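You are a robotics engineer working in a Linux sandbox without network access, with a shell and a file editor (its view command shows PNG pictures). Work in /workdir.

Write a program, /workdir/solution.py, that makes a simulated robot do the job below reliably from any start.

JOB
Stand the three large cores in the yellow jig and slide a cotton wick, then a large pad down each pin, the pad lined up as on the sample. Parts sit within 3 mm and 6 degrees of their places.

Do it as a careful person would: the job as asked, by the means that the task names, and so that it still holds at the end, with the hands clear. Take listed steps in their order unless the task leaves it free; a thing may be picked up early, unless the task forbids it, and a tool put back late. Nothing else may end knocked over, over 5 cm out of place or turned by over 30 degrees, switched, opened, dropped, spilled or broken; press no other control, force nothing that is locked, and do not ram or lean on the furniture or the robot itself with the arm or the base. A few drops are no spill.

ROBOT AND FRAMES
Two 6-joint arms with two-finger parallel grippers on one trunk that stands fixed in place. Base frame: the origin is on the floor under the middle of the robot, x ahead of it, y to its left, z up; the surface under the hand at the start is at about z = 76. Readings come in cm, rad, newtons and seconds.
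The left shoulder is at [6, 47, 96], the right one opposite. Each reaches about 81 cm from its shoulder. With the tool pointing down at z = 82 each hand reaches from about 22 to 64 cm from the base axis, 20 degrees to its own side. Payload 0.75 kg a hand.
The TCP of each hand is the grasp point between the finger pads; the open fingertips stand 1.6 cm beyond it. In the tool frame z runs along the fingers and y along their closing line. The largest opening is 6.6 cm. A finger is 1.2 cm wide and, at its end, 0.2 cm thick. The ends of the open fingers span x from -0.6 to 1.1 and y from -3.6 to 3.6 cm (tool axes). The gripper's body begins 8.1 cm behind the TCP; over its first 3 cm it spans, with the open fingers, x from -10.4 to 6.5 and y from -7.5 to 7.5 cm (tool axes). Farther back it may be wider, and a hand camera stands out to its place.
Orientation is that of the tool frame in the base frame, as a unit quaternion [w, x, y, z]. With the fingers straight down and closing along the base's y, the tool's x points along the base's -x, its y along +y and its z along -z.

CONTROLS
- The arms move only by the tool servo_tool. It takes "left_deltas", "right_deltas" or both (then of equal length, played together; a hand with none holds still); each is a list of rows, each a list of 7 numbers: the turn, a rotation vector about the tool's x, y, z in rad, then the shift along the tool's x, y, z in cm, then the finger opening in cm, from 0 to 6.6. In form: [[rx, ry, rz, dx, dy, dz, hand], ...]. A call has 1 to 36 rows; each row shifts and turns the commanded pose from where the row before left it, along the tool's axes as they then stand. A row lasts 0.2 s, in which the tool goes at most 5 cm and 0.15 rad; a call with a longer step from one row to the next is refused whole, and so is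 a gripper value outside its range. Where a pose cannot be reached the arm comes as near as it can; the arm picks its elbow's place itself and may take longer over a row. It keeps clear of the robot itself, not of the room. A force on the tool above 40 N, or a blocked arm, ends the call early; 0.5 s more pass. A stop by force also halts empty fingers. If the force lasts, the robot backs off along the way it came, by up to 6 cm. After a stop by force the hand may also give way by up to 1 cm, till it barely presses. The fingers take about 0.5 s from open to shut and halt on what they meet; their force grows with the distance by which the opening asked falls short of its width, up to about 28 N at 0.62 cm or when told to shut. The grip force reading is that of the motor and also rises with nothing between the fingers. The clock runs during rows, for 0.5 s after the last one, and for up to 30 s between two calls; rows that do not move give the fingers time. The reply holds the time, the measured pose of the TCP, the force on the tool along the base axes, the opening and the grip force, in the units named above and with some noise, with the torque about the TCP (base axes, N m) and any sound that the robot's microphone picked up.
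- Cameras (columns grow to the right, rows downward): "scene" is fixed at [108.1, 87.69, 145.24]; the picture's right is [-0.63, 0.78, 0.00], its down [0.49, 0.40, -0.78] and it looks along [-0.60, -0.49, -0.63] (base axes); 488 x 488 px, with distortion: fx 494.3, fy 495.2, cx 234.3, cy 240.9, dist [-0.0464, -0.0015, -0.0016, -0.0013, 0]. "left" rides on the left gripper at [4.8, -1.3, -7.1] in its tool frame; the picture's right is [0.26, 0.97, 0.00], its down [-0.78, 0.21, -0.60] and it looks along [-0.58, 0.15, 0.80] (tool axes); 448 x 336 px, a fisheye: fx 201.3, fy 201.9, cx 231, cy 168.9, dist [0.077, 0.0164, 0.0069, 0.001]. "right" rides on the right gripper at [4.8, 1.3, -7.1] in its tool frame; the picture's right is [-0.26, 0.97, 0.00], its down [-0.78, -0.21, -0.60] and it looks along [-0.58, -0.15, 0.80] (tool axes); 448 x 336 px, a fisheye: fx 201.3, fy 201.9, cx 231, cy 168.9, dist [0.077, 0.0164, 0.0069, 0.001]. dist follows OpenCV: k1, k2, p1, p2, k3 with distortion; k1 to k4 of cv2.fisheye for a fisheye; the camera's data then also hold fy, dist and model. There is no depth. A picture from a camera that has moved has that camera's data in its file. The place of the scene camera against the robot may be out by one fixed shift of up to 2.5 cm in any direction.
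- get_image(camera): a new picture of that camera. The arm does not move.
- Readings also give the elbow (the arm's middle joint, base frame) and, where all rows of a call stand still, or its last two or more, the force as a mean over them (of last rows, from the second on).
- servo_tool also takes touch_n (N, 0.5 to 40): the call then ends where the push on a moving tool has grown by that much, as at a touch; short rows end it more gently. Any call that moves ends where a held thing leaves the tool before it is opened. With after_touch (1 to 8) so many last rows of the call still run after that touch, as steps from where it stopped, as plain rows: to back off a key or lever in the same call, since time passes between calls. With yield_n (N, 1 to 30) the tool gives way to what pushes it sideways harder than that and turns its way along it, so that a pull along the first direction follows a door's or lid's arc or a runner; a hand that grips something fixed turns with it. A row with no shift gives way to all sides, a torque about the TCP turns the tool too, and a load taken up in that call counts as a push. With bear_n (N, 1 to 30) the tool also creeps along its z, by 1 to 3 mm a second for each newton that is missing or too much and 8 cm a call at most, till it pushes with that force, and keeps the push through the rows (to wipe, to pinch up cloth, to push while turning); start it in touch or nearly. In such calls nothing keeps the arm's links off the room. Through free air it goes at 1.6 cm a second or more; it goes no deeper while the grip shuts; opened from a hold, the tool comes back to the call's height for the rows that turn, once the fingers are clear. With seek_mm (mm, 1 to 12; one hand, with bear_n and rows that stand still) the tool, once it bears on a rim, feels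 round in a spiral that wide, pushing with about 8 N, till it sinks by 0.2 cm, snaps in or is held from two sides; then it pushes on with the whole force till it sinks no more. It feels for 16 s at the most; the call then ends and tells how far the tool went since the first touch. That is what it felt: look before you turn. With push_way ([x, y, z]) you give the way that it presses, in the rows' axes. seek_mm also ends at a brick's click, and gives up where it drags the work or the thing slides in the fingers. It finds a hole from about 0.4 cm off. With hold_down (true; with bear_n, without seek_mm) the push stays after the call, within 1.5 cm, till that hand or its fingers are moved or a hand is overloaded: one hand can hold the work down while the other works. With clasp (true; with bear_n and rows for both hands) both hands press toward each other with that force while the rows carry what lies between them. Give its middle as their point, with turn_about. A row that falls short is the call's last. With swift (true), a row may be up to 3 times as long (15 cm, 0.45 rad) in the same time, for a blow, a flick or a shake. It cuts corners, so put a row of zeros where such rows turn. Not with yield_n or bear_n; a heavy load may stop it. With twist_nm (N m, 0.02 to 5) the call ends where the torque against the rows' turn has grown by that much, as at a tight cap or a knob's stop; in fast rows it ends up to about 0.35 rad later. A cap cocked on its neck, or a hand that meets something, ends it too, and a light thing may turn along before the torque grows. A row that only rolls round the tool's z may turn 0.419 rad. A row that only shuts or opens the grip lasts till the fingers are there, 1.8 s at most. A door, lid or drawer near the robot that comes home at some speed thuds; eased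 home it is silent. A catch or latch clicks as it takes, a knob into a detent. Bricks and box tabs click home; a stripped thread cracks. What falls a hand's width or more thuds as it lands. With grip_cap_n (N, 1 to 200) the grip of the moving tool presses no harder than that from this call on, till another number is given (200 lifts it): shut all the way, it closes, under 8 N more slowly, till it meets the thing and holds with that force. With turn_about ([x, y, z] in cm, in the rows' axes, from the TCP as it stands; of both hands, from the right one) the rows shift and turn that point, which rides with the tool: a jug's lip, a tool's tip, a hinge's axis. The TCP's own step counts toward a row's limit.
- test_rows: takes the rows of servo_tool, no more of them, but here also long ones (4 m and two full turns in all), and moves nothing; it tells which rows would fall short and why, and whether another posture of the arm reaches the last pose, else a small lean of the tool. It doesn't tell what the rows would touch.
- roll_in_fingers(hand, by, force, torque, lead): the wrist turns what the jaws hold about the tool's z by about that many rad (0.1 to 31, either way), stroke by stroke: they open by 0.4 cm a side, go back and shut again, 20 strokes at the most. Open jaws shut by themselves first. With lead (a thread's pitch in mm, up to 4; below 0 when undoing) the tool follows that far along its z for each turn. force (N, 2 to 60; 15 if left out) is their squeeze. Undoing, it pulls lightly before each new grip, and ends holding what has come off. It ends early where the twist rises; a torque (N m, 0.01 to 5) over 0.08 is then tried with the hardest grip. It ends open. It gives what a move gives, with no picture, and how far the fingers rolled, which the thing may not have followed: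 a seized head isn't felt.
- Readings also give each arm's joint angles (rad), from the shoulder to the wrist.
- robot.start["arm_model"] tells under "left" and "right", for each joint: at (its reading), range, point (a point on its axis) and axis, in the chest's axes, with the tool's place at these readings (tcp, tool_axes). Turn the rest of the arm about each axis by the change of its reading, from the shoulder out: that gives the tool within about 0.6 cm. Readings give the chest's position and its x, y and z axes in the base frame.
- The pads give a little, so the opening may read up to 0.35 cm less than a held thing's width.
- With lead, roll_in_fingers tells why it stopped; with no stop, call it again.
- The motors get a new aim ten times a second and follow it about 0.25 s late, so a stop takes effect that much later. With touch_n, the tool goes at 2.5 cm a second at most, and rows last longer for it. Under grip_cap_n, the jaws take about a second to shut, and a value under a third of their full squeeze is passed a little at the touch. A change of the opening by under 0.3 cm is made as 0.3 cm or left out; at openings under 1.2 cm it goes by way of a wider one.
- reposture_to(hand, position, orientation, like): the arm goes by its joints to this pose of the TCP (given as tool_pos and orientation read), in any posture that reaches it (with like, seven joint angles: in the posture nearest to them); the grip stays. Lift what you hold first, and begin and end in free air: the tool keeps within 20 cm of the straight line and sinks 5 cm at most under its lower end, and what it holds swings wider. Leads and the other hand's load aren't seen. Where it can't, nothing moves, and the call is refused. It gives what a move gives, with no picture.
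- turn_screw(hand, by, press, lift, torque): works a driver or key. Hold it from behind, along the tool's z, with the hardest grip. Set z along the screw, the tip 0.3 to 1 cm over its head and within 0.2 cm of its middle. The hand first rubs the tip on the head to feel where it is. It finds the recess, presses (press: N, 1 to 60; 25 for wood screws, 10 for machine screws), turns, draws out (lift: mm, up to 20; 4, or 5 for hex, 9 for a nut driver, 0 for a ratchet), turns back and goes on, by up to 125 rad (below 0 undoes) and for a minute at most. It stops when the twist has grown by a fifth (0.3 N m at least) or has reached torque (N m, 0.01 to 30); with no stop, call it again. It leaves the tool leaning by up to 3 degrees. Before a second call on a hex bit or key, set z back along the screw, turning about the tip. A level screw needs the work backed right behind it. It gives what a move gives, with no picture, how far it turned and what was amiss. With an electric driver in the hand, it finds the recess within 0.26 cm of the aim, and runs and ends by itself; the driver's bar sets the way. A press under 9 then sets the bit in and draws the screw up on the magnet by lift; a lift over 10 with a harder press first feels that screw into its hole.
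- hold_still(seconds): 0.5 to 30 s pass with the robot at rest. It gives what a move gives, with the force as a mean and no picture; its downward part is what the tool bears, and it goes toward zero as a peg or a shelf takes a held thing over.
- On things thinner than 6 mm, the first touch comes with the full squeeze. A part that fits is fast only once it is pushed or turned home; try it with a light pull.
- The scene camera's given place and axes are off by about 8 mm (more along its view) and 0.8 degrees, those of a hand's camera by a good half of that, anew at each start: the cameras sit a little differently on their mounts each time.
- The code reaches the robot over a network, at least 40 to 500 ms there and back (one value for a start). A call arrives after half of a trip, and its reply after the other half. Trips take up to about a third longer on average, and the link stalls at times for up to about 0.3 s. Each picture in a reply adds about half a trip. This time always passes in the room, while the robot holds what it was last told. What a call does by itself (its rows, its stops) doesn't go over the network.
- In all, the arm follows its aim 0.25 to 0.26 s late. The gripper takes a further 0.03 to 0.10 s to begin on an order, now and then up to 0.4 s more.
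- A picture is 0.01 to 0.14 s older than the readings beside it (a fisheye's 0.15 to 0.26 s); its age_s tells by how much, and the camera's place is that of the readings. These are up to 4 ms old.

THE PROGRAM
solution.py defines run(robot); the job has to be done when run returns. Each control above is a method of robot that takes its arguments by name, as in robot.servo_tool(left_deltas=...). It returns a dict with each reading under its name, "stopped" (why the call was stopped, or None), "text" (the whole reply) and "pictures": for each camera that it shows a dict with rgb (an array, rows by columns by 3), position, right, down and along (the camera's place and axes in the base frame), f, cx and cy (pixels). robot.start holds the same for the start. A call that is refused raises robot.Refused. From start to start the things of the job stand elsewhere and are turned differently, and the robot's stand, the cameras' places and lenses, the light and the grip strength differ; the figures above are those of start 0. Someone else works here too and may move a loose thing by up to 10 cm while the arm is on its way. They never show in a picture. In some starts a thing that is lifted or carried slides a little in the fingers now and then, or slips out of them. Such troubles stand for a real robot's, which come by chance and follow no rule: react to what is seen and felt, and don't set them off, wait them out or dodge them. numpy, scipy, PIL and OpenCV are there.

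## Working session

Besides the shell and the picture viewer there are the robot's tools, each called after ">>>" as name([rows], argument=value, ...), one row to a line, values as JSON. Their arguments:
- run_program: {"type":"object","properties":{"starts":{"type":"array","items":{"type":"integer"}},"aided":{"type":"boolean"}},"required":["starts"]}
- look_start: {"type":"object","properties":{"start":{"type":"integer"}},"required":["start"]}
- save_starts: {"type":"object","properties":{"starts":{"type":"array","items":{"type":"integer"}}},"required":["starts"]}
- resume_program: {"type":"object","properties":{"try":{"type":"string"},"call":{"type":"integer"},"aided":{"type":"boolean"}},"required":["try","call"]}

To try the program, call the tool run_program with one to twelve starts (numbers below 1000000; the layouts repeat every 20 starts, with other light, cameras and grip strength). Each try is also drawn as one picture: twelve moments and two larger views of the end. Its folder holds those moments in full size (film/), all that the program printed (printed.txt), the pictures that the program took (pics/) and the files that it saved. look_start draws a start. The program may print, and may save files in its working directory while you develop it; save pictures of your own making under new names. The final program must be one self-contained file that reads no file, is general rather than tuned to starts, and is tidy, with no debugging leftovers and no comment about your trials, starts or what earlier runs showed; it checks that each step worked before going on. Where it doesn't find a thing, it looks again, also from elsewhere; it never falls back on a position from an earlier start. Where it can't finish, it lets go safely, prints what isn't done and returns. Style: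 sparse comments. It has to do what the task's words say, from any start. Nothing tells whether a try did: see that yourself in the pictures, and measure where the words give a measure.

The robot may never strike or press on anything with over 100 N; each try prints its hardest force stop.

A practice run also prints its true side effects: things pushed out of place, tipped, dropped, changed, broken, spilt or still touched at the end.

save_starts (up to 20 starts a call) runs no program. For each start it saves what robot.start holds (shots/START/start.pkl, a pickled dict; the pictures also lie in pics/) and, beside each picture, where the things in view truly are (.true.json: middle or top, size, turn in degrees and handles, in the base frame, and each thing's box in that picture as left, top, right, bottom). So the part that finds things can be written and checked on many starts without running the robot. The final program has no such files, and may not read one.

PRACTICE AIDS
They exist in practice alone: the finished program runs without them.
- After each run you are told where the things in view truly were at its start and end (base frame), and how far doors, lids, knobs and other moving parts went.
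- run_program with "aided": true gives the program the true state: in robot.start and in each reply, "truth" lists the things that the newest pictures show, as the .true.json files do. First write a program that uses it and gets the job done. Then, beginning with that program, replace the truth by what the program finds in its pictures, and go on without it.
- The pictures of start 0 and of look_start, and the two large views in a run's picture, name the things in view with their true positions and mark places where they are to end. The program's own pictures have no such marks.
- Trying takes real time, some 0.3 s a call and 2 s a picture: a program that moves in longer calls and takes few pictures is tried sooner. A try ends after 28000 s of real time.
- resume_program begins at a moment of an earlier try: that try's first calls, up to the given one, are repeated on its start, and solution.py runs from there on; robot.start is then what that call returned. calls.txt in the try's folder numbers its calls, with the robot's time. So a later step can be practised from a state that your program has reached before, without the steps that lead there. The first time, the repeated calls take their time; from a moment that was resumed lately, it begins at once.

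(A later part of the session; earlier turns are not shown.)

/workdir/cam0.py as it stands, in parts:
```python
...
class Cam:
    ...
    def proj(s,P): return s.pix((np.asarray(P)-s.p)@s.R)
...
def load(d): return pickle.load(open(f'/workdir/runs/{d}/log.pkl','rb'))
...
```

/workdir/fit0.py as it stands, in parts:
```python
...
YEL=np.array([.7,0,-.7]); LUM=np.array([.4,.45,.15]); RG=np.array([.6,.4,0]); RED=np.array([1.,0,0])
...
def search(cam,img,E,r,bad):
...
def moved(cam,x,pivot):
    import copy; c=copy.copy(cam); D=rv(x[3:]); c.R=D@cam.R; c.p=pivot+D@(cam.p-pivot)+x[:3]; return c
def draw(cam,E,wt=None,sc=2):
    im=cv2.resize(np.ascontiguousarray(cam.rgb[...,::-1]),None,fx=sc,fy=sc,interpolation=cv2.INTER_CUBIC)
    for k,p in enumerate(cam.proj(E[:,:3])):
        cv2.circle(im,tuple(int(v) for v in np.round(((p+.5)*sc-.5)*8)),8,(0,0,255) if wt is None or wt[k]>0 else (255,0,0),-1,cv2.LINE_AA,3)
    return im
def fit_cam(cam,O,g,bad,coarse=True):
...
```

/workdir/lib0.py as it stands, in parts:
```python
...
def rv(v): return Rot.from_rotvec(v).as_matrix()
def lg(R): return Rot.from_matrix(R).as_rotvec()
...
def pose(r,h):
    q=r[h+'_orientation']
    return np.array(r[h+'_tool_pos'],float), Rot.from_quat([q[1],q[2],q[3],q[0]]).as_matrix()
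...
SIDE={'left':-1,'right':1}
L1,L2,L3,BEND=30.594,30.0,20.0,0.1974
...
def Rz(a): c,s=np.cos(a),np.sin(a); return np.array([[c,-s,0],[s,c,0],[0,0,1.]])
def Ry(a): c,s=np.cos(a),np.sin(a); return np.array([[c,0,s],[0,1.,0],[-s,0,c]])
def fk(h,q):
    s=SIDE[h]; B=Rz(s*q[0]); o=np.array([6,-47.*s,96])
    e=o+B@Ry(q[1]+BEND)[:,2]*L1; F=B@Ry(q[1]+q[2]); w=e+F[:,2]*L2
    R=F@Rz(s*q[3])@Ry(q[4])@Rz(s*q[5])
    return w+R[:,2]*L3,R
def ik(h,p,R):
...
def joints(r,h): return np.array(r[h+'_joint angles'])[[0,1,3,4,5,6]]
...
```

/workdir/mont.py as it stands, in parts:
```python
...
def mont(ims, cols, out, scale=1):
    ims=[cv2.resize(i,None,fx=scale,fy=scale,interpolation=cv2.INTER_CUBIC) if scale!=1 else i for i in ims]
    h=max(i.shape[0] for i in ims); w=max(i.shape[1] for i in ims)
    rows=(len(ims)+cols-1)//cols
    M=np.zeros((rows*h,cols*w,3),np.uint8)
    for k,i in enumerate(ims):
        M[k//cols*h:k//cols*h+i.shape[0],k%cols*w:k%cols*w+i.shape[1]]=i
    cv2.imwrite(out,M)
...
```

View /workdir/v/a.png

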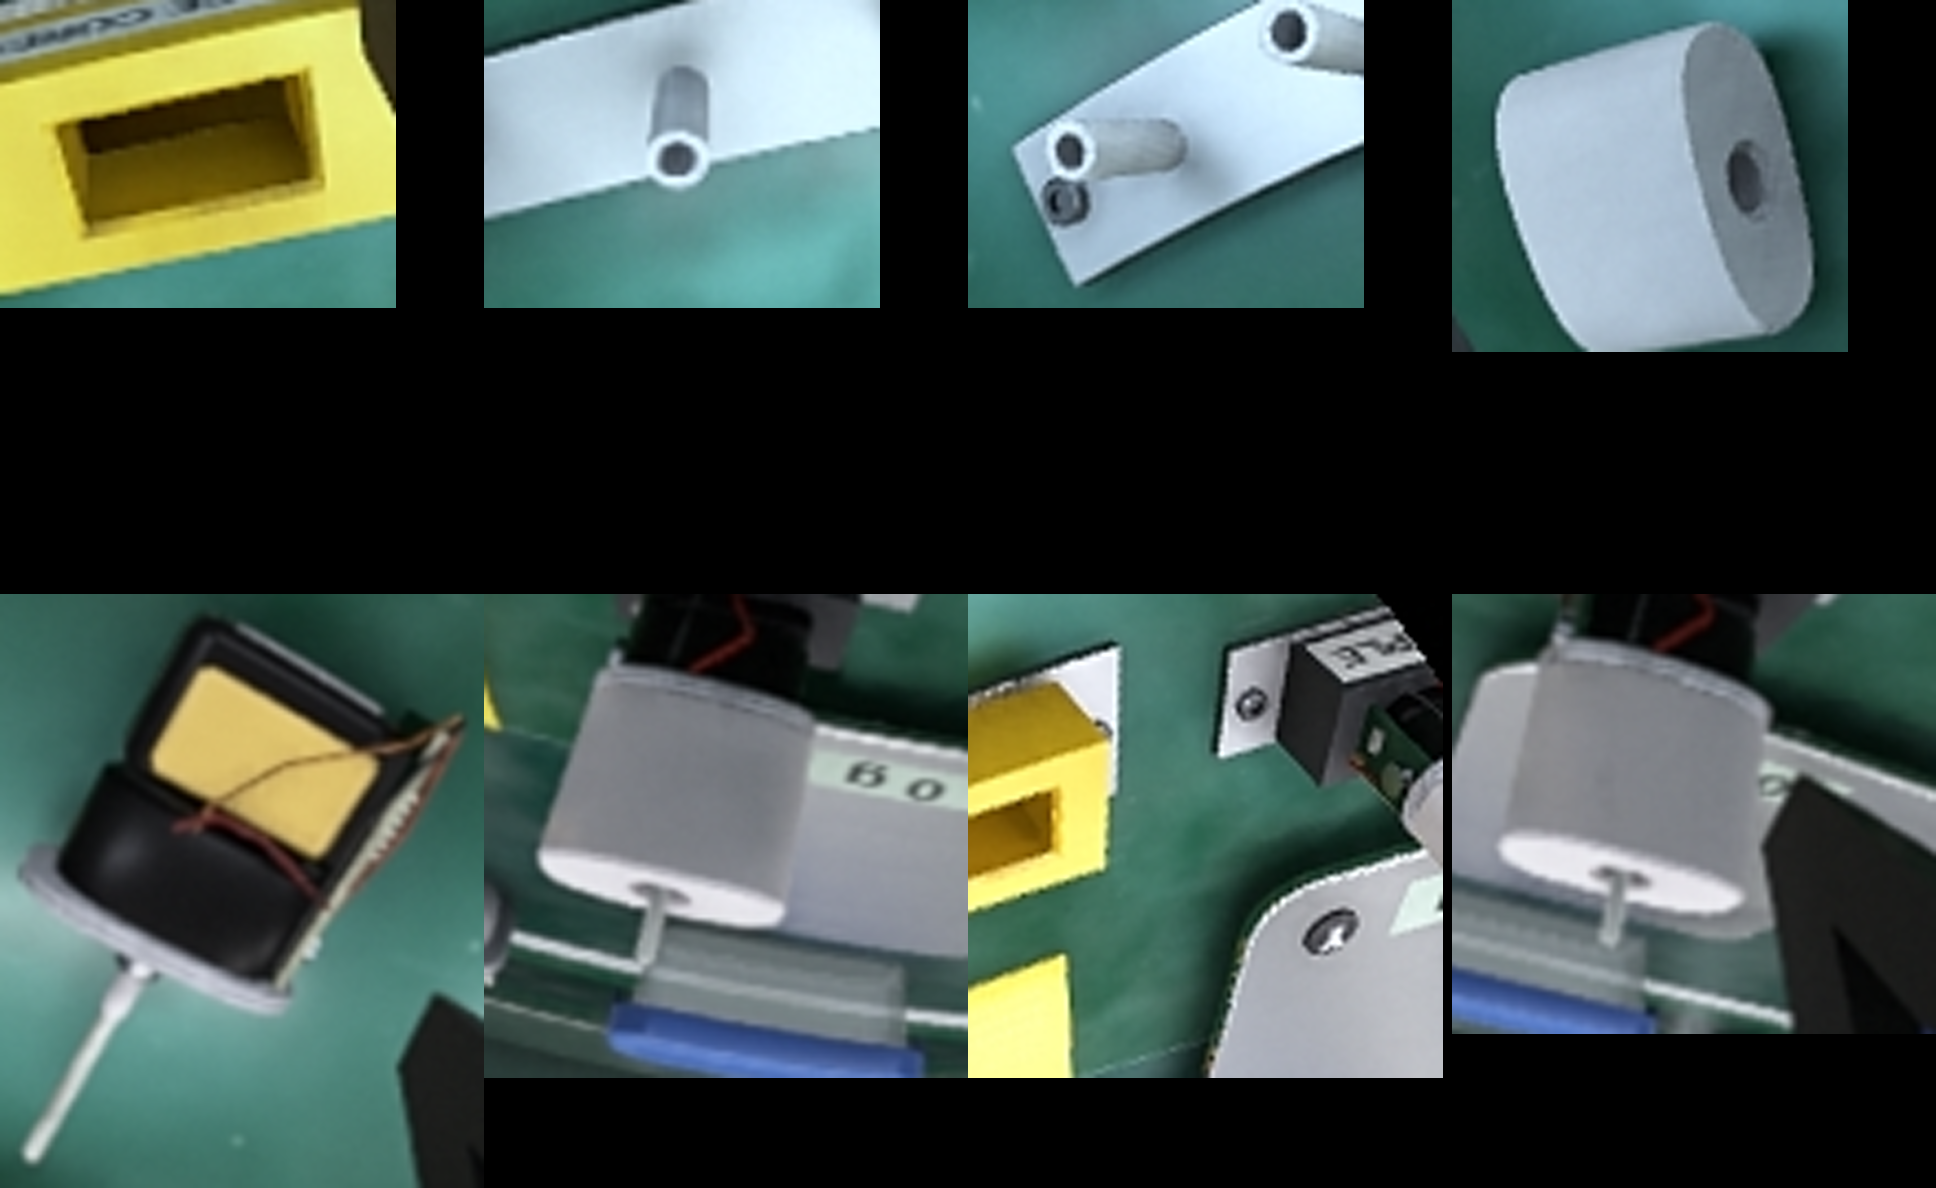

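```bash
cd /workdir; export OMP_NUM_THREADS=1; cat >> fit0.py <<'E'
def seg(a,b,inward,w,n,trim=.15):
    a=np.array(a,float);b=np.array(b,float);L=np.linalg.norm(b-a);t=(b-a)/L
    s=np.linspace(trim,L-trim,n)
    return np.hstack([a+s[:,None]*t,np.tile(np.r_[t,inward,w],(n,1))])
def ring(c,r,sgn,w,n):
    a=np.arange(n)*2*np.pi/n; d=np.stack([np.cos(a),np.sin(a),0*a],1)
    return np.hstack([c+r*d,np.stack([-d[:,1],d[:,0],0*a],1),sgn*d,np.tile(w,(n,1))])
NAMES='hx hy top px py pitch base rx ry rhx rhy rz phx phy pz sx sy shx shy wr ly lz0 lz1'.split()
G1=np.array([1.886,9.77,2.5,1.0,1.9,6.535,.2,-10.5,-4.5,1.285,6.4,.25,2.2,11.3,.2,.5,16.7,1.65,4.1,.24,3.0,.8,1.9])
def jig_model(g,eye):
    hx,hy,top,px,py,pitch,base,rx,ry,rhx,rhy,rz,phx,phy,pz,sx,sy,shx,shy,wr,ly,lz0,lz1=g
    E=[]
    for s in(-1,1):
        vx=s*eye[0]>2.2; vy=s*eye[1]>10.1
        E.append(seg([s*hx,-hy,top],[s*hx,hy,top],[-s,0,0],RG if vx else YEL,36))
        E.append(seg([-hx,s*hy,top],[hx,s*hy,top],[0,-s,0],RG if vy else YEL,12))
        for t in(-1,1):
            wx=t*eye[0]>2.2
            if vy!=wx: E.append(seg([t*hx,s*hy,base],[t*hx,s*hy,top],[-t,0,0] if vy else [0,-s,0],YEL,7))
        if vy: E.append(seg([-hx,s*hy,base],[hx,s*hy,base],[0,0,1],YEL,10))
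        if s*eye[1]>0 : E.append(seg([-phx,s*phy,pz],[phx,s*phy,pz],[0,-s,0],RED,10))
        for k in(-1,0,1):
            y=k*6.535
            if s*eye[0]>.6*eye[2]: E.append(seg([s*px,k*pitch-py,top],[s*px,k*pitch+py,top],[s,0,0],RG,7))
            if s*(eye[1]-y)>.6*eye[2]: E.append(seg([-px,k*pitch+s*py,top],[px,k*pitch+s*py,top],[0,s,0],RG,5))
        E.append(seg([rx+s*rhx,ry-rhy,rz],[rx+s*rhx,ry+rhy,rz],[-s,0,0],RED,22))
        E.append(seg([rx-rhx,ry+s*rhy,rz],[rx+rhx,ry+s*rhy,rz],[0,-s,0],RED,8))
        E.append(seg([sx-shx,sy+s*shy,pz],[sx+shx,sy+s*shy,pz],[0,-s,0],RED,8))
        for t in (-1,1): E.append(seg([sx+t*shx,sy+s*shy,pz],[sx+t*shx,sy+s*(shy-1.2),pz],[-t,0,0],RED,3))
        if eye[0]<-6:
            E.append(seg([-hx,s*ly,lz0],[-hx,s*ly,lz1],[0,s,0],YEL,4))
            E.append(seg([-hx,-ly,lz1 if s>0 else lz0],[-hx,ly,lz1 if s>0 else lz0],[0,0,s],YEL,10))
    for k in(-1,0,1): E.append(ring(np.array([rx,ry+k*3.6,3.]),wr,1,LUM,10))
    return np.vstack(E)
E
cat > ba2.py <<'E'
exec(open('/workdir/fit0.py').read())
g,data=pickle.load(open('ba.pkl','rb')); g=G1.copy()
for d in data:
    O=d['O']+[-.2,0,0]; d['c'].p=O+(d['c'].p-d['O'])*.99+[0,0,.03]; d['O']=O
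for it in range(9):
    A=np.zeros((len(g),len(g)));bb=np.zeros(len(g))
    for d in data:
        if d['e']['tag']!='view' and it<7: continue
        c,E,T,n,wt,res,H=fit_cam(d['c'],d['O'],g,d['bad'],it in(2,7)); d.update(c=c,H=H,E=E,wt=wt,res=res,good=((abs(res)<.6)&(wt>0)).sum()/max(1,(wt>0).sum()))
        if d['e']['tag']!='view' or d['good']<.5: continue
        O=d['O'];E=jig_model(g,c.p-O);E[:,:3]+=O;T,n,wt=search(c,c.rgb.astype(np.float32),E,4 if it<3 else 2,d['bad']);res=((c.proj(E[:,:3])-T)*n).sum(1);w=wt/np.sqrt(1+(res/(1.5 if it<3 else .5))**2)
        Jc=np.stack([((moved(c,np.eye(6)[k]*1e-4,O).proj(E[:,:3])-c.proj(E[:,:3]))*n).sum(1)*1e4 for k in range(6)],1)*w[:,None]
        Jg=np.stack([((c.proj(jig_model(g+np.eye(len(g))[k]*1e-5,c.p-O)[:,:3]+O)-c.proj(E[:,:3]))*n).sum(1)*1e5 for k in range(len(g))],1)*w[:,None]
        Pp=np.eye(len(w))-Jc@np.linalg.solve(Jc.T@Jc+1e-3*np.eye(6),Jc.T)
        A+=Jg.T@Pp@Jg; bb-=Jg.T@Pp@(res*w)
    g+=1.3*np.linalg.solve(A+np.eye(len(g))*10,bb)
    if it>6: print(dict(zip(NAMES,np.round(g,3).tolist())),np.median([d['good'] for d in data]))
print(np.round([d['good'] for d in data if d['e']['tag']=='view'],2))
pickle.dump((g,data),open('ba2.pkl','wb'))
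mont([draw(d['c'],d['E'],d['wt']) for d in data if d['e']['tag']=='view'][3::25],2,'v/a.png')
E
time python3 ba2.py
```

```text
{'hx': 1.901, 'hy': 9.791, 'top': 2.953, 'px': 1.068, 'py': 2.014, 'pitch': 6.607, 'base': 0.43, 'rx': -10.513, 'ry': -4.497, 'rhx': 1.288, 'rhy': 6.4, 'rz': 0.593, 'phx': 2.197, 'phy': 11.392, 'pz': 0.332, 'sx': 0.475, 'sy': 17.653, 'shx': 1.607, 'shy': 3.346, 'wr': 0.21, 'ly': 3.535, 'lz0': 1.014, 'lz1': 2.272} 0.9768518518518519
{'hx': 1.901, 'hy': 9.792, 'top': 2.953, 'px': 1.068, 'py': 2.014, 'pitch': 6.607, 'base': 0.43, 'rx': -10.513, 'ry': -4.497, 'rhx': 1.288, 'rhy': 6.399, 'rz': 0.593, 'phx': 2.197, 'phy': 11.392, 'pz': 0.332, 'sx': 0.475, 'sy': 17.655, 'shx': 1.607, 'shy': 3.347, 'wr': 0.21, 'ly': 3.535, 'lz0': 1.014, 'lz1': 2.272} 0.9768518518518519
[0.96 0.98 0.9  0.94 0.95 0.95 0.97 0.99 0.93 0.93 0.98 0.97 0.98 0.93 0.96 0.97 0.96 0.88 0.93 0.95 1.   0.95 0.95 0.95 0.98 0.96 1.   0.99 0.95 0.93 0.98
 0.98 0.95 0.99 0.95 0.99 0.99 0.99 0.98 0.98 0.87 0.98 0.97 0.97 1.   0.99 0.98 0.99 0.98 0.96 0.98 0.97 0.98 0.98 0.96 0.95 0.95 0.99 0.99 0.98 0.99 0.98
 0.91 1.   0.96 0.96 0.96 0.99 0.92 0.99 0.98 0.99 0.95 0.96 0.99 0.95 0.99 1.   1.   0.98 0.94 0.96 1.   0.93 0.98 1.   0.98 0.94 0.96 0.96 0.97 0.99 1.
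 0.98 0.98 0.97]
real	3m5.973s
user	2m51.121s
sys	0m1.605s
```

```bash
cd /workdir; export OMP_NUM_THREADS=1; cat > arm1.py <<'E'
exec(open('/workdir/fit0.py').read())
g,data=pickle.load(open('ba2.pkl','rb'))
for h in SIDE:
    D=[d for d in data if d['h']==h]
    M=[];
    for d in D:
        p,R=pose(d['e']['read'],h); M.append(np.r_[R.T@(d['c0'].p-p),lg(R.T@d['c0'].R)])
    print(h,np.median(M,0).round(4).tolist(),np.std(M,0))
def ik2(h,p,R,q0):
    f=lambda q:np.r_[fk(h,q)[0]-p,lg(fk(h,q)[1]@R.T)*20]
    return least_squares(f,q0).x
for run in ('004_start3','004_start6'):
  for h in SIDE:
    D=[d for d in data if d['h']==h and d['run']==run and d['e']['tag']=='view']
    print(run,h)
    for d in D[::2]:
        c,c0=d['c'],d['c0']; p,R=pose(d['e']['read'],h)
        Dl=c.R@c0.R.T; pt=c.p+Dl@(p-c0.p); Rt=Dl@R
        q=ik2(h,p,R,joints(d['e']['read'],h)); qt=ik2(h,pt,Rt,q)
        print(q.round(2),'dp',(pt-p).round(2),'dR',np.degrees(lg(Dl)).round(1),'dRtool',np.degrees(R.T@lg(Dl)).round(1),'dq',((qt-q)*1000).round().astype(int))
E
python3 arm1.py
```

```text
left [4.8047, -1.2709, -7.088, -0.5429, -0.4185, 1.2641] [0.02  0.021 0.019 0.002 0.001 0.001]
right [4.7657, 1.2693, -7.1847, -0.4475, -0.5823, 1.7594] [0.052 0.037 0.024 0.001 0.001 0.002]
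004_start3 left
[ 0.72  0.5   1.49  0.48  0.62 -0.79] dp [ 0.77 -0.39  0.18] dR [-1.1 -0.6  2.4] dRtool [-1.5 -1.3 -1.9] dq [  2  10 -14 -11 -32  45]
[ 1.36  1.    0.79 -1.02  1.4   1.72] dp [-0.08 -0.02 -0.07] dR [-2.1 -0.4 -0.6] dRtool [ 1.7 -0.1 -1.5] dq [  1 -30  64 -12 -45  57]
[ 1.    0.91  0.89 -0.38  1.09  0.97] dp [ 0.26 -0.06 -0.13] dR [-2. -1.  1.] dRtool [ 1.2 -1.3 -1.7] dq [ -3 -16  42 -13 -55  42]
[ 0.92  0.95  0.71 -0.19  1.29  0.79] dp [ 0.36  0.01 -0.29] dR [-1.7 -1.4  1.5] dRtool [ 1.  -1.6 -1.8] dq [ -3 -24  61 -11 -70  39]
[ 0.93  0.95  0.79 -0.25  1.12  0.73] dp [ 0.35 -0.07 -0.17] dR [-2.  -1.4  1.3] dRtool [ 0.9 -1.9 -1.7] dq [ -2 -19  51 -15 -67  42]
[ 1.21  0.45  1.75 -1.21  0.76  1.81] dp [-0.15 -0.14 -0.09] dR [-2.   1.1 -0.5] dRtool [ 1.8  0.5 -1.4] dq [ -6 -11  16  -6 -39  29]
[ 0.89  0.56  1.51 -0.08  0.6   0.15] dp [ 0.54 -0.44  0.1 ] dR [-2.  -0.7  1.5] dRtool [ 0.2 -1.9 -1.8] dq [ -3   6  -3  -3 -36  31]
[ 1.27  1.03  0.7  -0.84  1.45  1.68] dp [-0.06  0.04 -0.11] dR [-2.1 -0.8 -0.2] dRtool [ 1.6 -0.2 -1.5] dq [  1 -37  78 -12 -54  61]
[ 1.15  0.67  1.37 -0.81  0.95  1.56] dp [-0.05 -0.04 -0.09] dR [-2.3 -0.2 -0. ] dRtool [ 1.7 -0.3 -1.5] dq [ -3 -15  34 -17 -45  45]
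[ 1.07  0.82  0.87 -0.41  1.11 -1.62] dp [-0.47 -1.39 -0.26] dR [-2.1 -0.5  0.8] dRtool [-1.6  0.2 -1.6] dq [ 18  28 -38  -7 -12  43]
[ 0.88  0.74  0.81 -0.08  1.33  2.68] dp [-0.86 -0.28 -0.52] dR [-1.6 -1.3  1.7] dRtool [ 1.3  1.5 -1.8] dq [ 19 -50 115 -18 -95  60]
[ 0.95  0.89  0.72 -0.    1.43  1.3 ] dp [-0.02  0.16 -0.5 ] dR [-1.3 -1.3  1.9] dRtool [ 1.6 -0.9 -1.9] dq [  2 -43 102  -9 -90  37]
004_start3 right
[ 0.81  0.61  1.23  0.08  1.   -0.25] dp [-0.05  0.06  0.43] dR [0.4 0.4 0.6] dRtool [-0.7 -0.1 -0.4] dq [ -3  -3  -8  15  13 -17]
[ 1.09  0.64  1.14 -0.48  1.29  1.49] dp [0.04 0.1  0.43] dR [-0.4  0.4  0.2] dRtool [ 0.3  0.3 -0.4] dq [ -1   6 -27   8  24 -20]
[ 1.27  0.77  1.2  -0.9   1.16  1.75] dp [-0.12  0.05  0.43] dR [-0.3  0.2 -0.1] dRtool [ 0.3  0.2 -0.2] dq [  2  -2 -13  10  16 -16]
[ 0.81  0.51  1.32  0.12  1.01 -0.37] dp [-0.09  0.06  0.44] dR [0.5 0.3 0.6] dRtool [-0.6 -0.3 -0.5] dq [ -3  -5  -5  15  10 -17]
[ 0.77  0.56  1.5   0.35  0.53 -0.57] dp [-0.19 -0.01  0.34] dR [ 0.5 -0.2  0.6] dRtool [-0.4 -0.5 -0.4] dq [ -1 -11  10  21  -3 -26]
[ 0.54  0.35  1.94  1.15  0.54 -1.66] dp [-0.09  0.02  0.48] dR [ 0.8 -0.2  0.5] dRtool [-0.4 -0.8 -0.3] dq [ -5  -9   3  14  15 -18]
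[ 0.7   0.67  1.22  0.19  0.99 -0.64] dp [-0.15  0.07  0.4 ] dR [0.4 0.1 0.5] dRtool [-0.4 -0.3 -0.4] dq [  0  -7   1  10   6 -12]
[ 0.81  0.71  1.1   0.03  1.1  -0.11] dp [-0.1   0.12  0.41] dR [0.3 0.1 0.5] dRtool [-0.4 -0.1 -0.4] dq [  0  -4  -5   7   8 -10]
[ 1.33  0.79  1.38 -1.1   1.07  1.95] dp [-0.12  0.08  0.44] dR [-0.3  0.1 -0.3] dRtool [ 0.4  0.1 -0.1] dq [  3  -4 -12  14  15 -18]
[ 1.13  0.68  1.35 -0.73  0.99  1.98] dp [-0.01  0.01  0.42] dR [-0.5  0.3 -0.1] dRtool [ 0.6  0.1 -0.3] dq [  0  -1 -16  13  21 -21]
[ 0.93  0.35  1.71 -0.3   0.62  0.56] dp [-0.03  0.04  0.37] dR [0.  0.1 0.3] dRtool [-0.2  0.  -0.2] dq [  0  -6  -5   9  10 -13]
[ 0.94  0.58  1.5  -0.34  0.67  0.56] dp [-0.05  0.07  0.36] dR [-0.   0.1  0.2] dRtool [-0.2  0.1 -0.2] dq [  0  -5  -6   9  10 -12]
004_start6 left
[ 1.04  0.72  1.   -0.12  1.34  0.98] dp [-0.58 -0.31  0.01] dR [-1.3 -1.   1.1] dRtool [ 1.  -1.1 -1.3] dq [ 14 -23  43  -8 -44  42]
[0.9  1.01 0.63 0.04 1.57 0.55] dp [-0.44 -0.08 -0.04] dR [-0.8 -1.2  1.5] dRtool [ 0.5 -1.4 -1.5] dq [  9 -51  99  -6 -74  34]
[ 1.07  0.43  1.65 -0.49  0.6   0.83] dp [-0.71 -0.28 -0.03] dR [-1.8  0.   0.2] dRtool [ 1.2 -1.  -1. ] dq [ 12 -12  28 -18 -36  46]
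[ 1.13  0.92  0.79 -0.4   1.37  1.38] dp [-0.7  -0.58 -0.08] dR [-1.6 -0.9  0.7] dRtool [ 1.3 -0.6 -1.3] dq [ 17 -14  32  -9 -35  48]
[ 1.21  0.84  0.98 -0.69  1.31  1.66] dp [-0.79 -0.65 -0.21] dR [-1.9 -0.7 -0. ] dRtool [ 1.6 -0.2 -1.2] dq [ 17  -7  22  -8 -28  46]
[ 1.12  0.61  1.19 -0.31  1.09  0.88] dp [-0.59 -0.28 -0.  ] dR [-1.7 -0.5  0.7] dRtool [ 1.  -1.  -1.2] dq [ 13 -17  35 -10 -38  42]
[ 1.17  0.62  1.28 -0.48  1.    1.13] dp [-0.73 -0.41 -0.05] dR [-1.8 -0.4  0.3] dRtool [ 1.3 -0.8 -1.1] dq [ 15 -12  28 -13 -34  45]
[ 1.25  0.84  1.13 -0.87  1.15  1.75] dp [-0.89 -0.59 -0.31] dR [-2.  -0.4 -0.5] dRtool [ 1.8 -0.2 -1.1] dq [ 18  -6  25 -14 -29  51]
[ 1.16  0.3   1.9  -1.03  0.46  1.39] dp [-0.94 -0.32 -0.19] dR [-1.6  1.1 -0.6] dRtool [ 1.8 -0.  -0.9] dq [ 12  -7  20 -17 -30  44]
[ 1.14  0.73  0.95 -0.45  1.37  1.08] dp [-0.61 -0.35 -0.02] dR [-1.8 -0.7  0.5] dRtool [ 1.3 -0.9 -1.2] dq [ 13 -21  42  -6 -39  44]
[ 1.19  0.42  1.82 -1.23  0.72 -0.77] dp [-0.46 -0.75  0.37] dR [-1.7  0.9 -0.6] dRtool [-1.2 -1.2 -1. ] dq [  7  -7  -8  17 -20  -1]
[ 1.32  0.63  1.37 -0.84  1.1  -2.43] dp [-0.51 -1.22  0.11] dR [-2.2 -0.2 -0.4] dRtool [-0.8  1.6 -1.2] dq [ 14  13 -26  -2 -13  23]
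004_start6 right
[ 0.88  0.49  1.4   0.05  0.92 -0.17] dp [ 0.45 -0.57 -0.58] dR [-1.8  0.1  0.8] dRtool [ 0.5  1.6 -1. ] dq [ -9  17 -14 -14  24 -18]
[ 1.01  0.79  0.71 -0.12  1.57  1.02] dp [ 0.48 -0.58 -0.4 ] dR [-2.2  0.6  0.4] dRtool [ 2.1  0.6 -0.7] dq [ -9  34 -51 -10  53 -24]
[0.87 0.92 0.46 0.02 1.79 0.37] dp [ 0.36 -0.66 -0.38] dR [-1.8  0.4  0.6] dRtool [ 1.4  1.2 -0.5] dq [ -7  29 -42 -17  42 -19]
[ 0.88  0.6   1.12 -0.04  1.28  0.25] dp [ 0.44 -0.65 -0.42] dR [-1.9  0.3  0.7] dRtool [ 1.3  1.4 -0.9] dq [ -8  17 -17 -15  29 -19]
[ 1.24  0.71  1.38 -0.71  0.99  1.61] dp [ 0.66 -0.67 -0.29] dR [-2.3 -0.4 -0. ] dRtool [ 1.9 -0.4 -1.3] dq [-10  12  -8 -10  24 -23]
[0.89 0.86 0.76 0.   1.48 0.1 ] dp [ 0.38 -0.58 -0.39] dR [-2.   0.   0.6] dRtool [ 1.3  1.4 -0.7] dq [ -4  22 -28 -21  33 -15]
[ 0.83  0.64  1.12  0.06  1.3  -0.48] dp [ 0.47 -0.53 -0.42] dR [-1.8  0.2  0.8] dRtool [ 0.2  1.7 -0.8] dq [ -7  20 -23 -18  28 -17]
[ 0.97  0.92  0.62 -0.07  1.58  1.14] dp [ 0.4  -0.54 -0.39] dR [-2.3  0.8  0.6] dRtool [ 2.3  0.4 -0.7] dq [ -7  48 -79 -11  70 -23]
[ 0.88  0.51  1.64 -0.07  0.57  0.13] dp [ 0.41 -0.57 -0.6 ] dR [-2.1  0.2  0.7] dRtool [ 0.9  1.6 -1.2] dq [ -9  17 -15 -17  28 -14]
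[ 0.98  0.74  0.85 -0.12  1.4   2.84] dp [ 0.36 -0.23 -0.48] dR [-1.9  0.9  0.6] dRtool [ 0.4 -1.9 -0.9] dq [ -6  39 -58  -3  53 -24]
[ 1.14  0.57  1.32 -0.39  1.01 -2.01] dp [ 0.73 -0.25 -0.39] dR [-1.7  0.3  0.6] dRtool [-1.3 -0.6 -1.2] dq [-13  23 -30   4  26 -37]
[ 1.22  0.6   1.46 -0.75  1.01  2.09] dp [ 0.61 -0.58 -0.33] dR [-2.3 -0.3 -0.1] dRtool [ 1.5 -1.1 -1.3] dq [-10  15 -11  -7  25 -26]
```

```bash
cd /workdir; export OMP_NUM_THREADS=1; cat > arm2.py <<'E'
exec(open('/workdir/fit0.py').read())
g,data=pickle.load(open('ba2.pkl','rb'))
def ik2(h,p,R,q0):
    f=lambda q:np.r_[fk(h,q)[0]-p,lg(fk(h,q)[1]@R.T)*20]
    return least_squares(f,q0).x
MT={'left':(np.array([4.80,-1.27,-7.1]),rv([-0.5429,-0.4185,1.2641])),'right':(np.array([4.8,1.27,-7.1]),rv([-0.4475,-0.5823,1.7594]))}
def grav(h,q):
    s=SIDE[h]; B=Rz(s*q[0]); o=np.array([6,-47.*s,96])
    e=o+B@Ry(q[1]+BEND)[:,2]*L1; F=B@Ry(q[1]+q[2]); w=e+F[:,2]*L2; F2=F@Rz(s*q[3]); R=F2@Ry(q[4])@Rz(s*q[5])
    hand=w+R@[-1.2,0,8.5]; ms=[(.8,o+(e-o)*.65),(.75,e+(w-e)*.6),(.9,hand)]
    tq=lambda ax,pt,k:sum(m*np.cross(c-pt,[0,0,-.0981])@ax for m,c in ms[k:])
    return np.array([0,tq(B[:,1],o,0),tq(B[:,1],e,1),tq(s*F[:,2],w,2),tq(F2[:,1],w,2),tq(s*R[:,2],w,2)])
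for run in ('004_start3','004_start6'):
  for h in SIDE:
    D=[d for d in data if d['h']==h and d['run']==run and d['e']['tag']=='view']
    for d in D:
        c0=d['c0']; Rt=c0.R@MT[h][1].T; d['q']=ik2(h,c0.p-Rt@MT[h][0],Rt,joints(d['e']['read'],h)); d['t']=grav(h,d['q'])
    def res(x,mode,raw=False):
        out=[]
        for d in D:
            q=d['q']+x[:6]
            if 'g' in mode: q=q+x[18:24]*d['t']
            if 'b' in mode: q=q+x[24:30]*np.tanh(d['t']/.02)
            if 's' in mode: q=q+x[30:36]*(d['q']-D[0]['q'])
            p,R=fk(h,q); Rc=R@rv(x[9:12])@MT[h][1]; pc=p+R@(MT[h][0]+x[6:9])
            if 'r' in mode: Dd=rv(x[15:18]); Rc=Dd@Rc; pc=d['O']+Dd@(pc-d['O'])
            pc=pc+x[12:15]*('p' in mode)
            c=d['c']; Dl=Rc@c.R.T; e=np.r_[pc-d['O']-Dl@(c.p-d['O']),lg(Dl)]
            if raw: tc=c.p+c.R@[0,-2.6,9.5]; out.append(np.r_[pc+Rc@[0,-2.6,9.5]-tc,np.degrees(e[3:])])
            else: out.append(e/[.04,.04,.04,.003,.003,.003])
        if raw: return np.array(out)
        return np.r_[np.concatenate(out),x/np.r_[[.05]*6,[.4]*3,[.02]*3,[1]*3,[.03]*3,[.02]*6,[.02]*6,[.02]*6]]
    print(run,h)
    for mode in ('','p','pr','pg','pgb','pgbr','prgs'):
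        s=least_squares(res,np.zeros(36),args=(mode,),loss='soft_l1',max_nfev=15); r=res(s.x,mode,True); x=s.x
        print('%5s'%mode,'rms',np.sqrt((r**2).mean(0)).round(2),'off',(x[:6]*1e3).round().astype(int),'mt',x[6:9].round(2),np.degrees(x[9:12]).round(1),'base',x[12:15].round(2),np.degrees(x[15:18]).round(1),'g',(x[19:24]*1e3).round().astype(int),'b',(x[25:30]*1e3).round().astype(int))
E
time python3 arm2.py
```

```text
004_start3 left
      rms [0.08 0.07 0.06 0.18 0.3  0.1 ] off [  7   1   8  -4 -31  30] mt [-0.35  0.57  0.12] [-0.  -0.3 -0.6] base [0. 0. 0.] [0. 0. 0.] g [0 0 0 0 0] b [0 0 0 0 0]
    p rms [0.04 0.03 0.03 0.12 0.2  0.09] off [  2   6   0  -2 -34 -32] mt [-0.46  0.28  0.32] [-0.1 -0.2 -3.7] base [-0.49  0.07  0.14] [0. 0. 0.] g [0 0 0 0 0] b [0 0 0 0 0]
   pr rms [0.04 0.03 0.03 0.07 0.14 0.05] off [  6   9   0  -2 -36  51] mt [-0.39  0.68  0.4 ] [ 0.  -0.2  1.1] base [-0.26  0.28  0.44] [-0.  -0.2  0.5] g [0 0 0 0 0] b [0 0 0 0 0]
   pg rms [0.17 0.17 0.14 0.43 0.59 0.16] off [  5   2 -12   2 -31 -62] mt [-0.08  0.06  0.01] [-0.2 -0.9 -5.6] base [-0.    0.02  0.  ] [-0.  0.  0.] g [  0   4 -11  -7  -1] b [0 0 0 0 0]
  pgb rms [0.22 0.22 0.16 0.48 0.58 0.26] off [  2  -1 -10   4 -35 -29] mt [-0.03  0.03  0.  ] [-0.4 -0.9 -3.5] base [-0.    0.01  0.  ] [0. 0. 0.] g [  0   7  -8 -10   0] b [-1 -9 -2  1  0]
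 pgbr rms [0.06 0.06 0.05 0.14 0.22 0.06] off [  7  -3   6  -2 -32 -73] mt [-0.42  0.17  0.06] [ 0.1 -0.2 -6. ] base [-0.05  0.05  0.01] [-0.1 -0.2  0.5] g [  1  -1  -6 -12   1] b [-1  2  0  1  1]
 prgs rms [0.21 0.16 0.12 0.51 0.67 0.22] off [  6   6  24   0 -35 -35] mt [-0.06  0.04  0.01] [-0.4 -1.  -4.4] base [-0.    0.01  0.  ] [-0.1  0.5 -0.2] g [ 0 -5 -5 -5  2] b [0 0 0 0 0]
004_start3 right
      rms [0.06 0.05 0.05 0.16 0.26 0.11] off [ -1   5  -8   6   8 -17] mt [-0.14  0.12 -0.43] [-0.1 -0.4  0.4] base [0. 0. 0.] [0. 0. 0.] g [0 0 0 0 0] b [0 0 0 0 0]
    p rms [0.06 0.04 0.05 0.12 0.25 0.09] off [ 2  3 -6  6  8  6] mt [-0.11  0.04 -0.4 ] [-0.  -0.3 -0.9] base [ 0.11 -0.1  -0.06] [0. 0. 0.] g [0 0 0 0 0] b [0 0 0 0 0]
   pr rms [0.03 0.03 0.02 0.1  0.16 0.05] off [ 0  2 -7  5  9  7] mt [-0.11  0.08 -0.39] [ 0.1 -0.4 -1. ] base [-0.03 -0.03 -0.15] [0.2 0.3 0. ] g [0 0 0 0 0] b [0 0 0 0 0]
   pg rms [0.11 0.09 0.08 0.18 0.38 0.12] off [ 0 -3  0  6  5 -4] mt [-0.  0. -0.] [-0.1 -0.4 -0.4] base [ 0. -0.  0.] [-0. -0.  0.] g [-1  1  3  1  0] b [0 0 0 0 0]
  pgb rms [0.11 0.09 0.07 0.19 0.38 0.12] off [ 0 -3  0  6  5 -4] mt [-0.  0. -0.] [-0.1 -0.5 -0.4] base [0. 0. 0.] [ 0.  0. -0.] g [0 1 2 1 0] b [-3  0  1  1  0]
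 pgbr rms [0.08 0.09 0.05 0.14 0.2  0.14] off [ 1 -2  0  6  4 -3] mt [-0.  0. -0.] [-0.  -0.5 -0.3] base [-0. -0.  0.] [-0.1  0.3  0.1] g [0 1 2 0 0] b [-2  0  1  1  0]
 prgs rms [0.08 0.09 0.05 0.15 0.22 0.14] off [ 1 -1  0  5  4 -3] mt [-0.  0. -0.] [-0.  -0.5 -0.3] base [-0. -0.  0.] [-0.1  0.3  0.1] g [-1  1  1  0  0] b [0 0 0 0 0]
004_start6 left
      rms [0.05 0.06 0.04 0.13 0.17 0.07] off [  9   2   3 -10 -27 -18] mt [ 0.43 -0.04 -0.23] [ 0.1  0.1 -3. ] base [0. 0. 0.] [0. 0. 0.] g [0 0 0 0 0] b [0 0 0 0 0]
    p rms [0.05 0.05 0.03 0.12 0.17 0.07] off [  7   4   0 -10 -28 -21] mt [ 0.41 -0.05 -0.17] [ 0.1  0.1 -3.1] base [-0.18  0.03  0.09] [0. 0. 0.] g [0 0 0 0 0] b [0 0 0 0 0]
   pr rms [0.09 0.07 0.05 0.15 0.27 0.09] off [ 12  -3   8 -12 -29 -36] mt [ 0.21 -0.03 -0.06] [ 0.2  0.4 -3.6] base [-0.04  0.05  0.01] [-0.1 -0.   0.6] g [0 0 0 0 0] b [0 0 0 0 0]
   pg rms [0.15 0.12 0.1  0.39 0.51 0.13] off [ 14 -11  18 -17 -26 -10] mt [ 0.05  0.   -0.  ] [ 0.1  0.7 -2.9] base [-0.01  0.   -0.  ] [ 0.  0. -0.] g [ 1 -2 15  0  2] b [0 0 0 0 0]
  pgb rms [0.17 0.14 0.12 0.45 0.62 0.1 ] off [ 13  -6   6 -17 -28   5] mt [ 0.01  0.   -0.  ] [-0.   0.8 -2. ] base [-0.  0. -0.] [ 0. -0.  0.] g [ 1  1 14  1  0] b [-6  5  1  0  4]
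 pgbr rms [0.13 0.08 0.07 0.28 0.51 0.07] off [ 13  -8  10 -17 -28 -30] mt [ 0.1  -0.   -0.01] [ 0.2  0.6 -3.3] base [-0.01  0.01  0.  ] [-0.3 -0.2  0.7] g [ 1 -1 11  3  0] b [-5  6  2  0  3]
 prgs rms [0.08 0.05 0.04 0.15 0.28 0.07] off [ 11  -6  10 -13 -27 -34] mt [ 0.22 -0.03 -0.02] [ 0.2  0.4 -3.4] base [-0.01  0.01  0.01] [-0.2 -0.1  0.7] g [0 0 8 1 4] b [0 0 0 0 0]
004_start6 right
      rms [0.11 0.15 0.07 0.21 0.43 0.11] off [ -7   9  -7 -12  22 -27] mt [-0.01 -0.06  0.2 ] [0.3 0.1 0.5] base [0. 0. 0.] [0. 0. 0.] g [0 0 0 0 0] b [0 0 0 0 0]
    p rms [0.09 0.09 0.05 0.15 0.33 0.12] off [ -6   9  -4 -11  22 -41] mt [ 0.01 -0.02  0.08] [0.3 0.  1.3] base [ 0.15  0.13 -0.01] [0. 0. 0.] g [0 0 0 0 0] b [0 0 0 0 0]
   pr rms [0.06 0.07 0.06 0.09 0.18 0.07] off [ -7   7  -4 -10  22 -29] mt [ 0.06 -0.    0.11] [ 0.4 -0.1  1.1] base [ 0.11  0.14 -0.04] [-0.2  0.2  0.6] g [0 0 0 0 0] b [0 0 0 0 0]
   pg rms [0.09 0.12 0.02 0.22 0.32 0.19] off [ -7  28  -9  -9  27 -42] mt [-0.   -0.02  0.02] [0.3 0.1 1.2] base [0.03 0.02 0.  ] [-0.  0.  0.] g [-1 -2 -8  2  0] b [0 0 0 0 0]
  pgb rms [0.23 0.23 0.06 0.29 0.46 0.26] off [ -7   3   0 -12  14 -10] mt [-0. -0.  0.] [ 0.6  0.2 -0.4] base [0. 0. 0.] [ 0. -0. -0.] g [ 0  1 -3  0  0] b [ 3  0 -1 -2  0]
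 pgbr rms [0.19 0.15 0.11 0.28 0.3  0.23] off [ -6   2   0 -11  12  -7] mt [-0. -0.  0.] [ 0.6  0.  -0.3] base [0. 0. 0.] [-0.4  0.2  0.4] g [ 1  0 -3  0  0] b [ 2  0 -2 -3  0]
 prgs rms [0.15 0.14 0.08 0.24 0.21 0.28] off [-6  3  0 -9 12 -7] mt [-0. -0.  0.] [ 0.5  0.  -0.3] base [0. 0. 0.] [-0.4  0.2  0.3] g [ 1 -1 -2 -1  0] b [0 0 0 0 0]
real	1m59.992s
user	1m59.792s
sys	0m0.164s
```

```bash
cd /workdir; export OMP_NUM_THREADS=1; cat > arm3.py <<'E'
exec(open('/workdir/arm2.py').read().split("for run in")[0])
def axes(h,q):
    s=SIDE[h]; B=Rz(s*q[0]); o=np.array([6,-47.*s,96])
    e=o+B@Ry(q[1]+BEND)[:,2]*L1; F=B@Ry(q[1]+q[2]); w=e+F[:,2]*L2; F2=F@Rz(s*q[3]); R=F2@Ry(q[4])@Rz(s*q[5])
    return np.array([[0,0,s],B[:,1],B[:,1],s*F[:,2],F2[:,1],s*R[:,2]]),np.array([o,o,e,w,w,w])
def tw(ax,pt,O): return np.vstack([np.cross(ax,O-pt).T,ax.T])
for run in ('004_start3','004_start6'):
  for h in SIDE:
    D=[d for d in data if d['h']==h and d['run']==run]
    for d in D:
        c0,c,O=d['c0'],d['c'],d['O']; p,R=pose(d['e']['read'],h); q=ik2(h,p,R,joints(d['e']['read'],h)); t=grav(h,q)
        Dl=c.R@c0.R.T; P=c0.p+c0.R@[0,-2.6,9.5]; d['P']=P
        d['z']=np.r_[c.p+c.R@[0,-2.6,9.5]-P,lg(Dl)]
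        S=tw(*axes(h,q),P); I=np.eye(3); Z=np.zeros((3,3))
        d['A']=np.hstack([S,np.vstack([R,Z]),tw(R.T,np.tile(c0.p,(3,1)),P),np.vstack([I,Z]),tw(I,np.tile(O,(3,1)),P),S*t,S*np.tanh(t/.02),S*(q-[1,.7,1.2,0,1,.5])])
        T=np.eye(6); T[:3,3:]=np.cross(np.eye(3),P-O).T
        d['C']=T@np.linalg.inv(d['H']/.3**2+1e-3*np.eye(6))@T.T+np.diag([.03]*3+[.001]*3)**2
        if d['e']['tag']=='fine': d['dq']=q-ik(h,*d['e']['cmd'])
    V=[d for d in D if d['e']['tag']=='view']
    print(run,h)
    for mode in ('','p','pr','pg','prg','pgb','prgs'):
        sg=np.r_[[.05]*6,[.4]*3,[.01]*3,[1*('p' in mode)]*3,[.03*('r' in mode)]*3,[.05*('g' in mode)]*6,[.02*('b' in mode)]*6,[.02*('s' in mode)]*6]+1e-7
        H=np.diag(sg**-2)+sum(d['A'].T@np.linalg.solve(d['C'],d['A']) for d in V); x=np.linalg.solve(H,sum(d['A'].T@np.linalg.solve(d['C'],d['z']) for d in V))
        r=np.array([d['z']-d['A']@x for d in V]); chi=np.mean([e@np.linalg.solve(d['C'],e) for e,d in zip(r,V)]); r[:,3:]*=57.3
        print('%5s'%mode,'%.1f'%chi,np.sqrt((r**2).mean(0)).round(2),'off',(x[:6]*1e3).round().astype(int),'mt',x[6:9].round(2),np.degrees(x[9:12]).round(1),'base',x[12:15].round(2),np.degrees(x[15:18]).round(1),'g',(x[19:24]*1e3).round().astype(int),'b',(x[25:30]*1e3).round().astype(int))
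    F=[d for d in D if d['e']['tag']=='fine']
    if F: print('fine',np.array([d['z']-d['A']@x for d in F]).std(0)*[1,1,1,57,57,57])
E
time python3 arm3.py
```

```text
004_start3 left
      20.1 [0.07 0.07 0.06 0.18 0.3  0.09] off [  7   0   9  -3 -32  38] mt [-0.35  0.61  0.15] [-0.  -0.3 -0.1] base [-0.  0. -0.] [-0. -0.  0.] g [0 0 0 0 0] b [0 0 0 0 0]
    p 4.5 [0.04 0.03 0.03 0.08 0.16 0.05] off [ -4   6   0  -3 -36  27] mt [-0.39  0.6   0.38] [ 0.  -0.2 -0.1] base [-0.81 -0.14  0.22] [ 0. -0.  0.] g [0 0 0 0 0] b [0 0 0 0 0]
   pr 3.5 [0.03 0.03 0.02 0.07 0.14 0.05] off [  4  11  -1  -1 -36  28] mt [-0.41  0.59  0.38] [ 0.  -0.2 -0.2] base [-0.34  0.18  0.51] [-0.1 -0.3  0.4] g [0 0 0 0 0] b [0 0 0 0 0]
   pg 3.6 [0.04 0.02 0.02 0.07 0.15 0.04] off [ -3   2  12  -3 -35  27] mt [-0.4   0.6   0.34] [ 0.  -0.2 -0.1] base [-0.77 -0.11  0.17] [ 0. -0.  0.] g [ 1 -3 -3 -2 23] b [0 0 0 0 0]
  prg 3.2 [0.03 0.02 0.02 0.07 0.14 0.04] off [  4   3   6  -1 -36  28] mt [-0.41  0.6   0.35] [ 0.  -0.1 -0.2] base [-0.39  0.23  0.17] [ 0.1 -0.1  0.4] g [ 0 -2 -3 -2 24] b [0 0 0 0 0]
  pgb 3.5 [0.04 0.02 0.02 0.07 0.15 0.04] off [ -3   1  11  -3 -35  27] mt [-0.4   0.6   0.34] [ 0.  -0.2 -0.1] base [-0.77 -0.11  0.17] [ 0. -0.  0.] g [ 1 -4 -4 -1  7] b [0 2 0 0 1]
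 prgs 3.1 [0.03 0.02 0.02 0.07 0.14 0.04] off [  4   5   7  -1 -36  28] mt [-0.41  0.6   0.32] [ 0.  -0.1 -0.2] base [-0.36  0.2   0.17] [ 0.1 -0.1  0.4] g [ 0 -2 -4 -2 25] b [0 0 0 0 0]
fine [0.015 0.014 0.009 0.024 0.047 0.021]
004_start3 right
      11.3 [0.05 0.05 0.05 0.14 0.23 0.1 ] off [ -1   1  -5   8   7 -10] mt [-0.13  0.1  -0.32] [-0.  -0.3 -0.1] base [ 0. -0. -0.] [0. 0. 0.] g [0 0 0 0 0] b [0 0 0 0 0]
    p 8.3 [0.04 0.05 0.04 0.1  0.2  0.06] off [ 4 -2 -2  8  9 -7] mt [-0.14  0.17 -0.42] [ 0.1 -0.3 -0. ] base [ 0.34 -0.18 -0.18] [0. 0. 0.] g [0 0 0 0 0] b [0 0 0 0 0]
   pr 3.1 [0.03 0.03 0.02 0.09 0.17 0.05] off [  0  -8  -4   5   9 -10] mt [-0.11  0.16 -0.36] [ 0.1 -0.4 -0. ] base [-0.07 -0.1  -0.61] [-0.2  0.6  0. ] g [0 0 0 0 0] b [0 0 0 0 0]
   pg 7.4 [0.05 0.05 0.04 0.11 0.19 0.06] off [  4  -2 -10   8   7  -6] mt [-0.11  0.17 -0.37] [ 0.1 -0.4 -0. ] base [ 0.38 -0.14 -0.09] [0. 0. 0.] g [ 0  3  5 -1  3] b [0 0 0 0 0]
  prg 3.0 [0.04 0.03 0.02 0.09 0.17 0.04] off [  0 -10  -4   5   9 -10] mt [-0.11  0.15 -0.37] [ 0.1 -0.4 -0.1] base [-0.03 -0.06 -0.56] [-0.1  0.6  0. ] g [0 0 1 1 4] b [0 0 0 0 0]
  pgb 7.3 [0.05 0.05 0.04 0.11 0.19 0.06] off [ 4 -2 -8  8  7 -6] mt [-0.11  0.16 -0.38] [ 0.1 -0.4 -0. ] base [ 0.39 -0.13 -0.11] [0. 0. 0.] g [  0   3   6  -2 -11] b [ 0 -1  0  0  1]
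 prgs 2.9 [0.04 0.03 0.02 0.08 0.17 0.04] off [  0 -11  -3   5   9 -10] mt [-0.11  0.15 -0.34] [ 0.1 -0.4 -0.1] base [-0.04 -0.05 -0.58] [-0.1  0.6  0. ] g [  0   0   1   0 -16] b [0 0 0 0 0]
004_start6 left
      10.6 [0.04 0.06 0.04 0.15 0.17 0.05] off [ 10   2   3 -10 -26  33] mt [ 0.46  0.22 -0.24] [ 0.1  0.1 -0.1] base [-0.  0.  0.] [0. 0. 0.] g [0 0 0 0 0] b [0 0 0 0 0]
    p 5.6 [0.04 0.04 0.03 0.09 0.16 0.06] off [  3   6   0  -9 -30  27] mt [ 0.45  0.22 -0.09] [ 0.1  0.1 -0.1] base [-0.45 -0.1   0.25] [-0.  0.  0.] g [0 0 0 0 0] b [0 0 0 0 0]
   pr 4.6 [0.04 0.03 0.02 0.09 0.15 0.05] off [  8   7   0 -11 -29  25] mt [ 0.46  0.22 -0.13] [ 0.1  0.1 -0.1] base [-0.22  0.02  0.24] [-0.2  0.1  0.4] g [0 0 0 0 0] b [0 0 0 0 0]
   pg 5.2 [0.04 0.04 0.03 0.09 0.16 0.06] off [  2  10 -11  -9 -30  26] mt [ 0.45  0.22 -0.11] [ 0.1  0.1 -0.1] base [-0.46 -0.1   0.26] [-0.  0.  0.] g [ 0  3 -1 -2 16] b [0 0 0 0 0]
  prg 4.4 [0.04 0.03 0.02 0.09 0.16 0.05] off [  8  11  -2 -12 -29  25] mt [ 0.45  0.22 -0.13] [ 0.1  0.1 -0.1] base [-0.2  -0.02  0.4 ] [-0.3  0.1  0.4] g [ 0  1  2 -2 14] b [0 0 0 0 0]
  pgb 5.2 [0.04 0.04 0.03 0.09 0.16 0.06] off [  2   9  -9  -9 -30  26] mt [ 0.45  0.22 -0.11] [ 0.1  0.1 -0.1] base [-0.46 -0.1   0.26] [-0.  0.  0.] g [ 0  3 -1 -2 25] b [ 1 -1  0  0  0]
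 prgs 4.3 [0.04 0.03 0.02 0.09 0.15 0.05] off [  8  10  -1 -12 -29  25] mt [ 0.45  0.22 -0.1 ] [ 0.1  0.1 -0.1] base [-0.16 -0.07  0.57] [-0.4 -0.   0.4] g [ 0  0  2  0 17] b [0 0 0 0 0]
fine [0.013 0.015 0.011 0.037 0.067 0.043]
004_start6 right
      47.4 [0.1  0.13 0.08 0.2  0.39 0.14] off [ -7  12 -10 -10  23 -21] mt [ 0.03 -0.1   0.12] [0.3 0.1 0.1] base [0. 0. 0.] [-0.  0.  0.] g [0 0 0 0 0] b [0 0 0 0 0]
    p 4.3 [0.04 0.03 0.02 0.09 0.16 0.05] off [  5   2   9 -10  20  -8] mt [ 0.14 -0.13  0.19] [ 0.4 -0.1  0. ] base [0.85 0.04 0.17] [0. 0. 0.] g [0 0 0 0 0] b [0 0 0 0 0]
   pr 4.0 [0.04 0.03 0.02 0.09 0.16 0.05] off [ -3  -3  10 -11  20  -8] mt [ 0.15 -0.14  0.22] [ 0.4 -0.2  0. ] base [ 0.44  0.28 -0.07] [-0.2  0.2  0.4] g [0 0 0 0 0] b [0 0 0 0 0]
   pg 3.9 [0.04 0.03 0.02 0.09 0.15 0.05] off [  5   7   7 -11  20  -8] mt [ 0.14 -0.12  0.26] [ 0.4 -0.2  0. ] base [ 0.82 -0.    0.29] [0. 0. 0.] g [ 0  0  3  1 -8] b [0 0 0 0 0]
  prg 3.8 [0.03 0.03 0.02 0.09 0.15 0.05] off [ -3   3   8 -11  20  -8] mt [ 0.15 -0.13  0.24] [ 0.4 -0.2  0. ] base [0.42 0.25 0.03] [-0.1  0.2  0.4] g [ 0  0  0  0 -4] b [0 0 0 0 0]
  pgb 3.8 [0.04 0.03 0.02 0.09 0.15 0.05] off [  5   7   6 -11  20  -8] mt [ 0.14 -0.12  0.26] [ 0.4 -0.2  0. ] base [ 0.81 -0.01  0.3 ] [0. 0. 0.] g [ 0  0  2  1 -9] b [1 1 0 0 0]
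 prgs 3.7 [0.04 0.03 0.02 0.09 0.15 0.05] off [ -3  10   8 -11  20  -8] mt [ 0.15 -0.13  0.25] [ 0.4 -0.2  0. ] base [0.47 0.31 0.19] [-0.   0.1  0.4] g [-1  0  0  1 -2] b [0 0 0 0 0]
real	0m3.929s
user	0m3.477s
sys	0m0.322s
```

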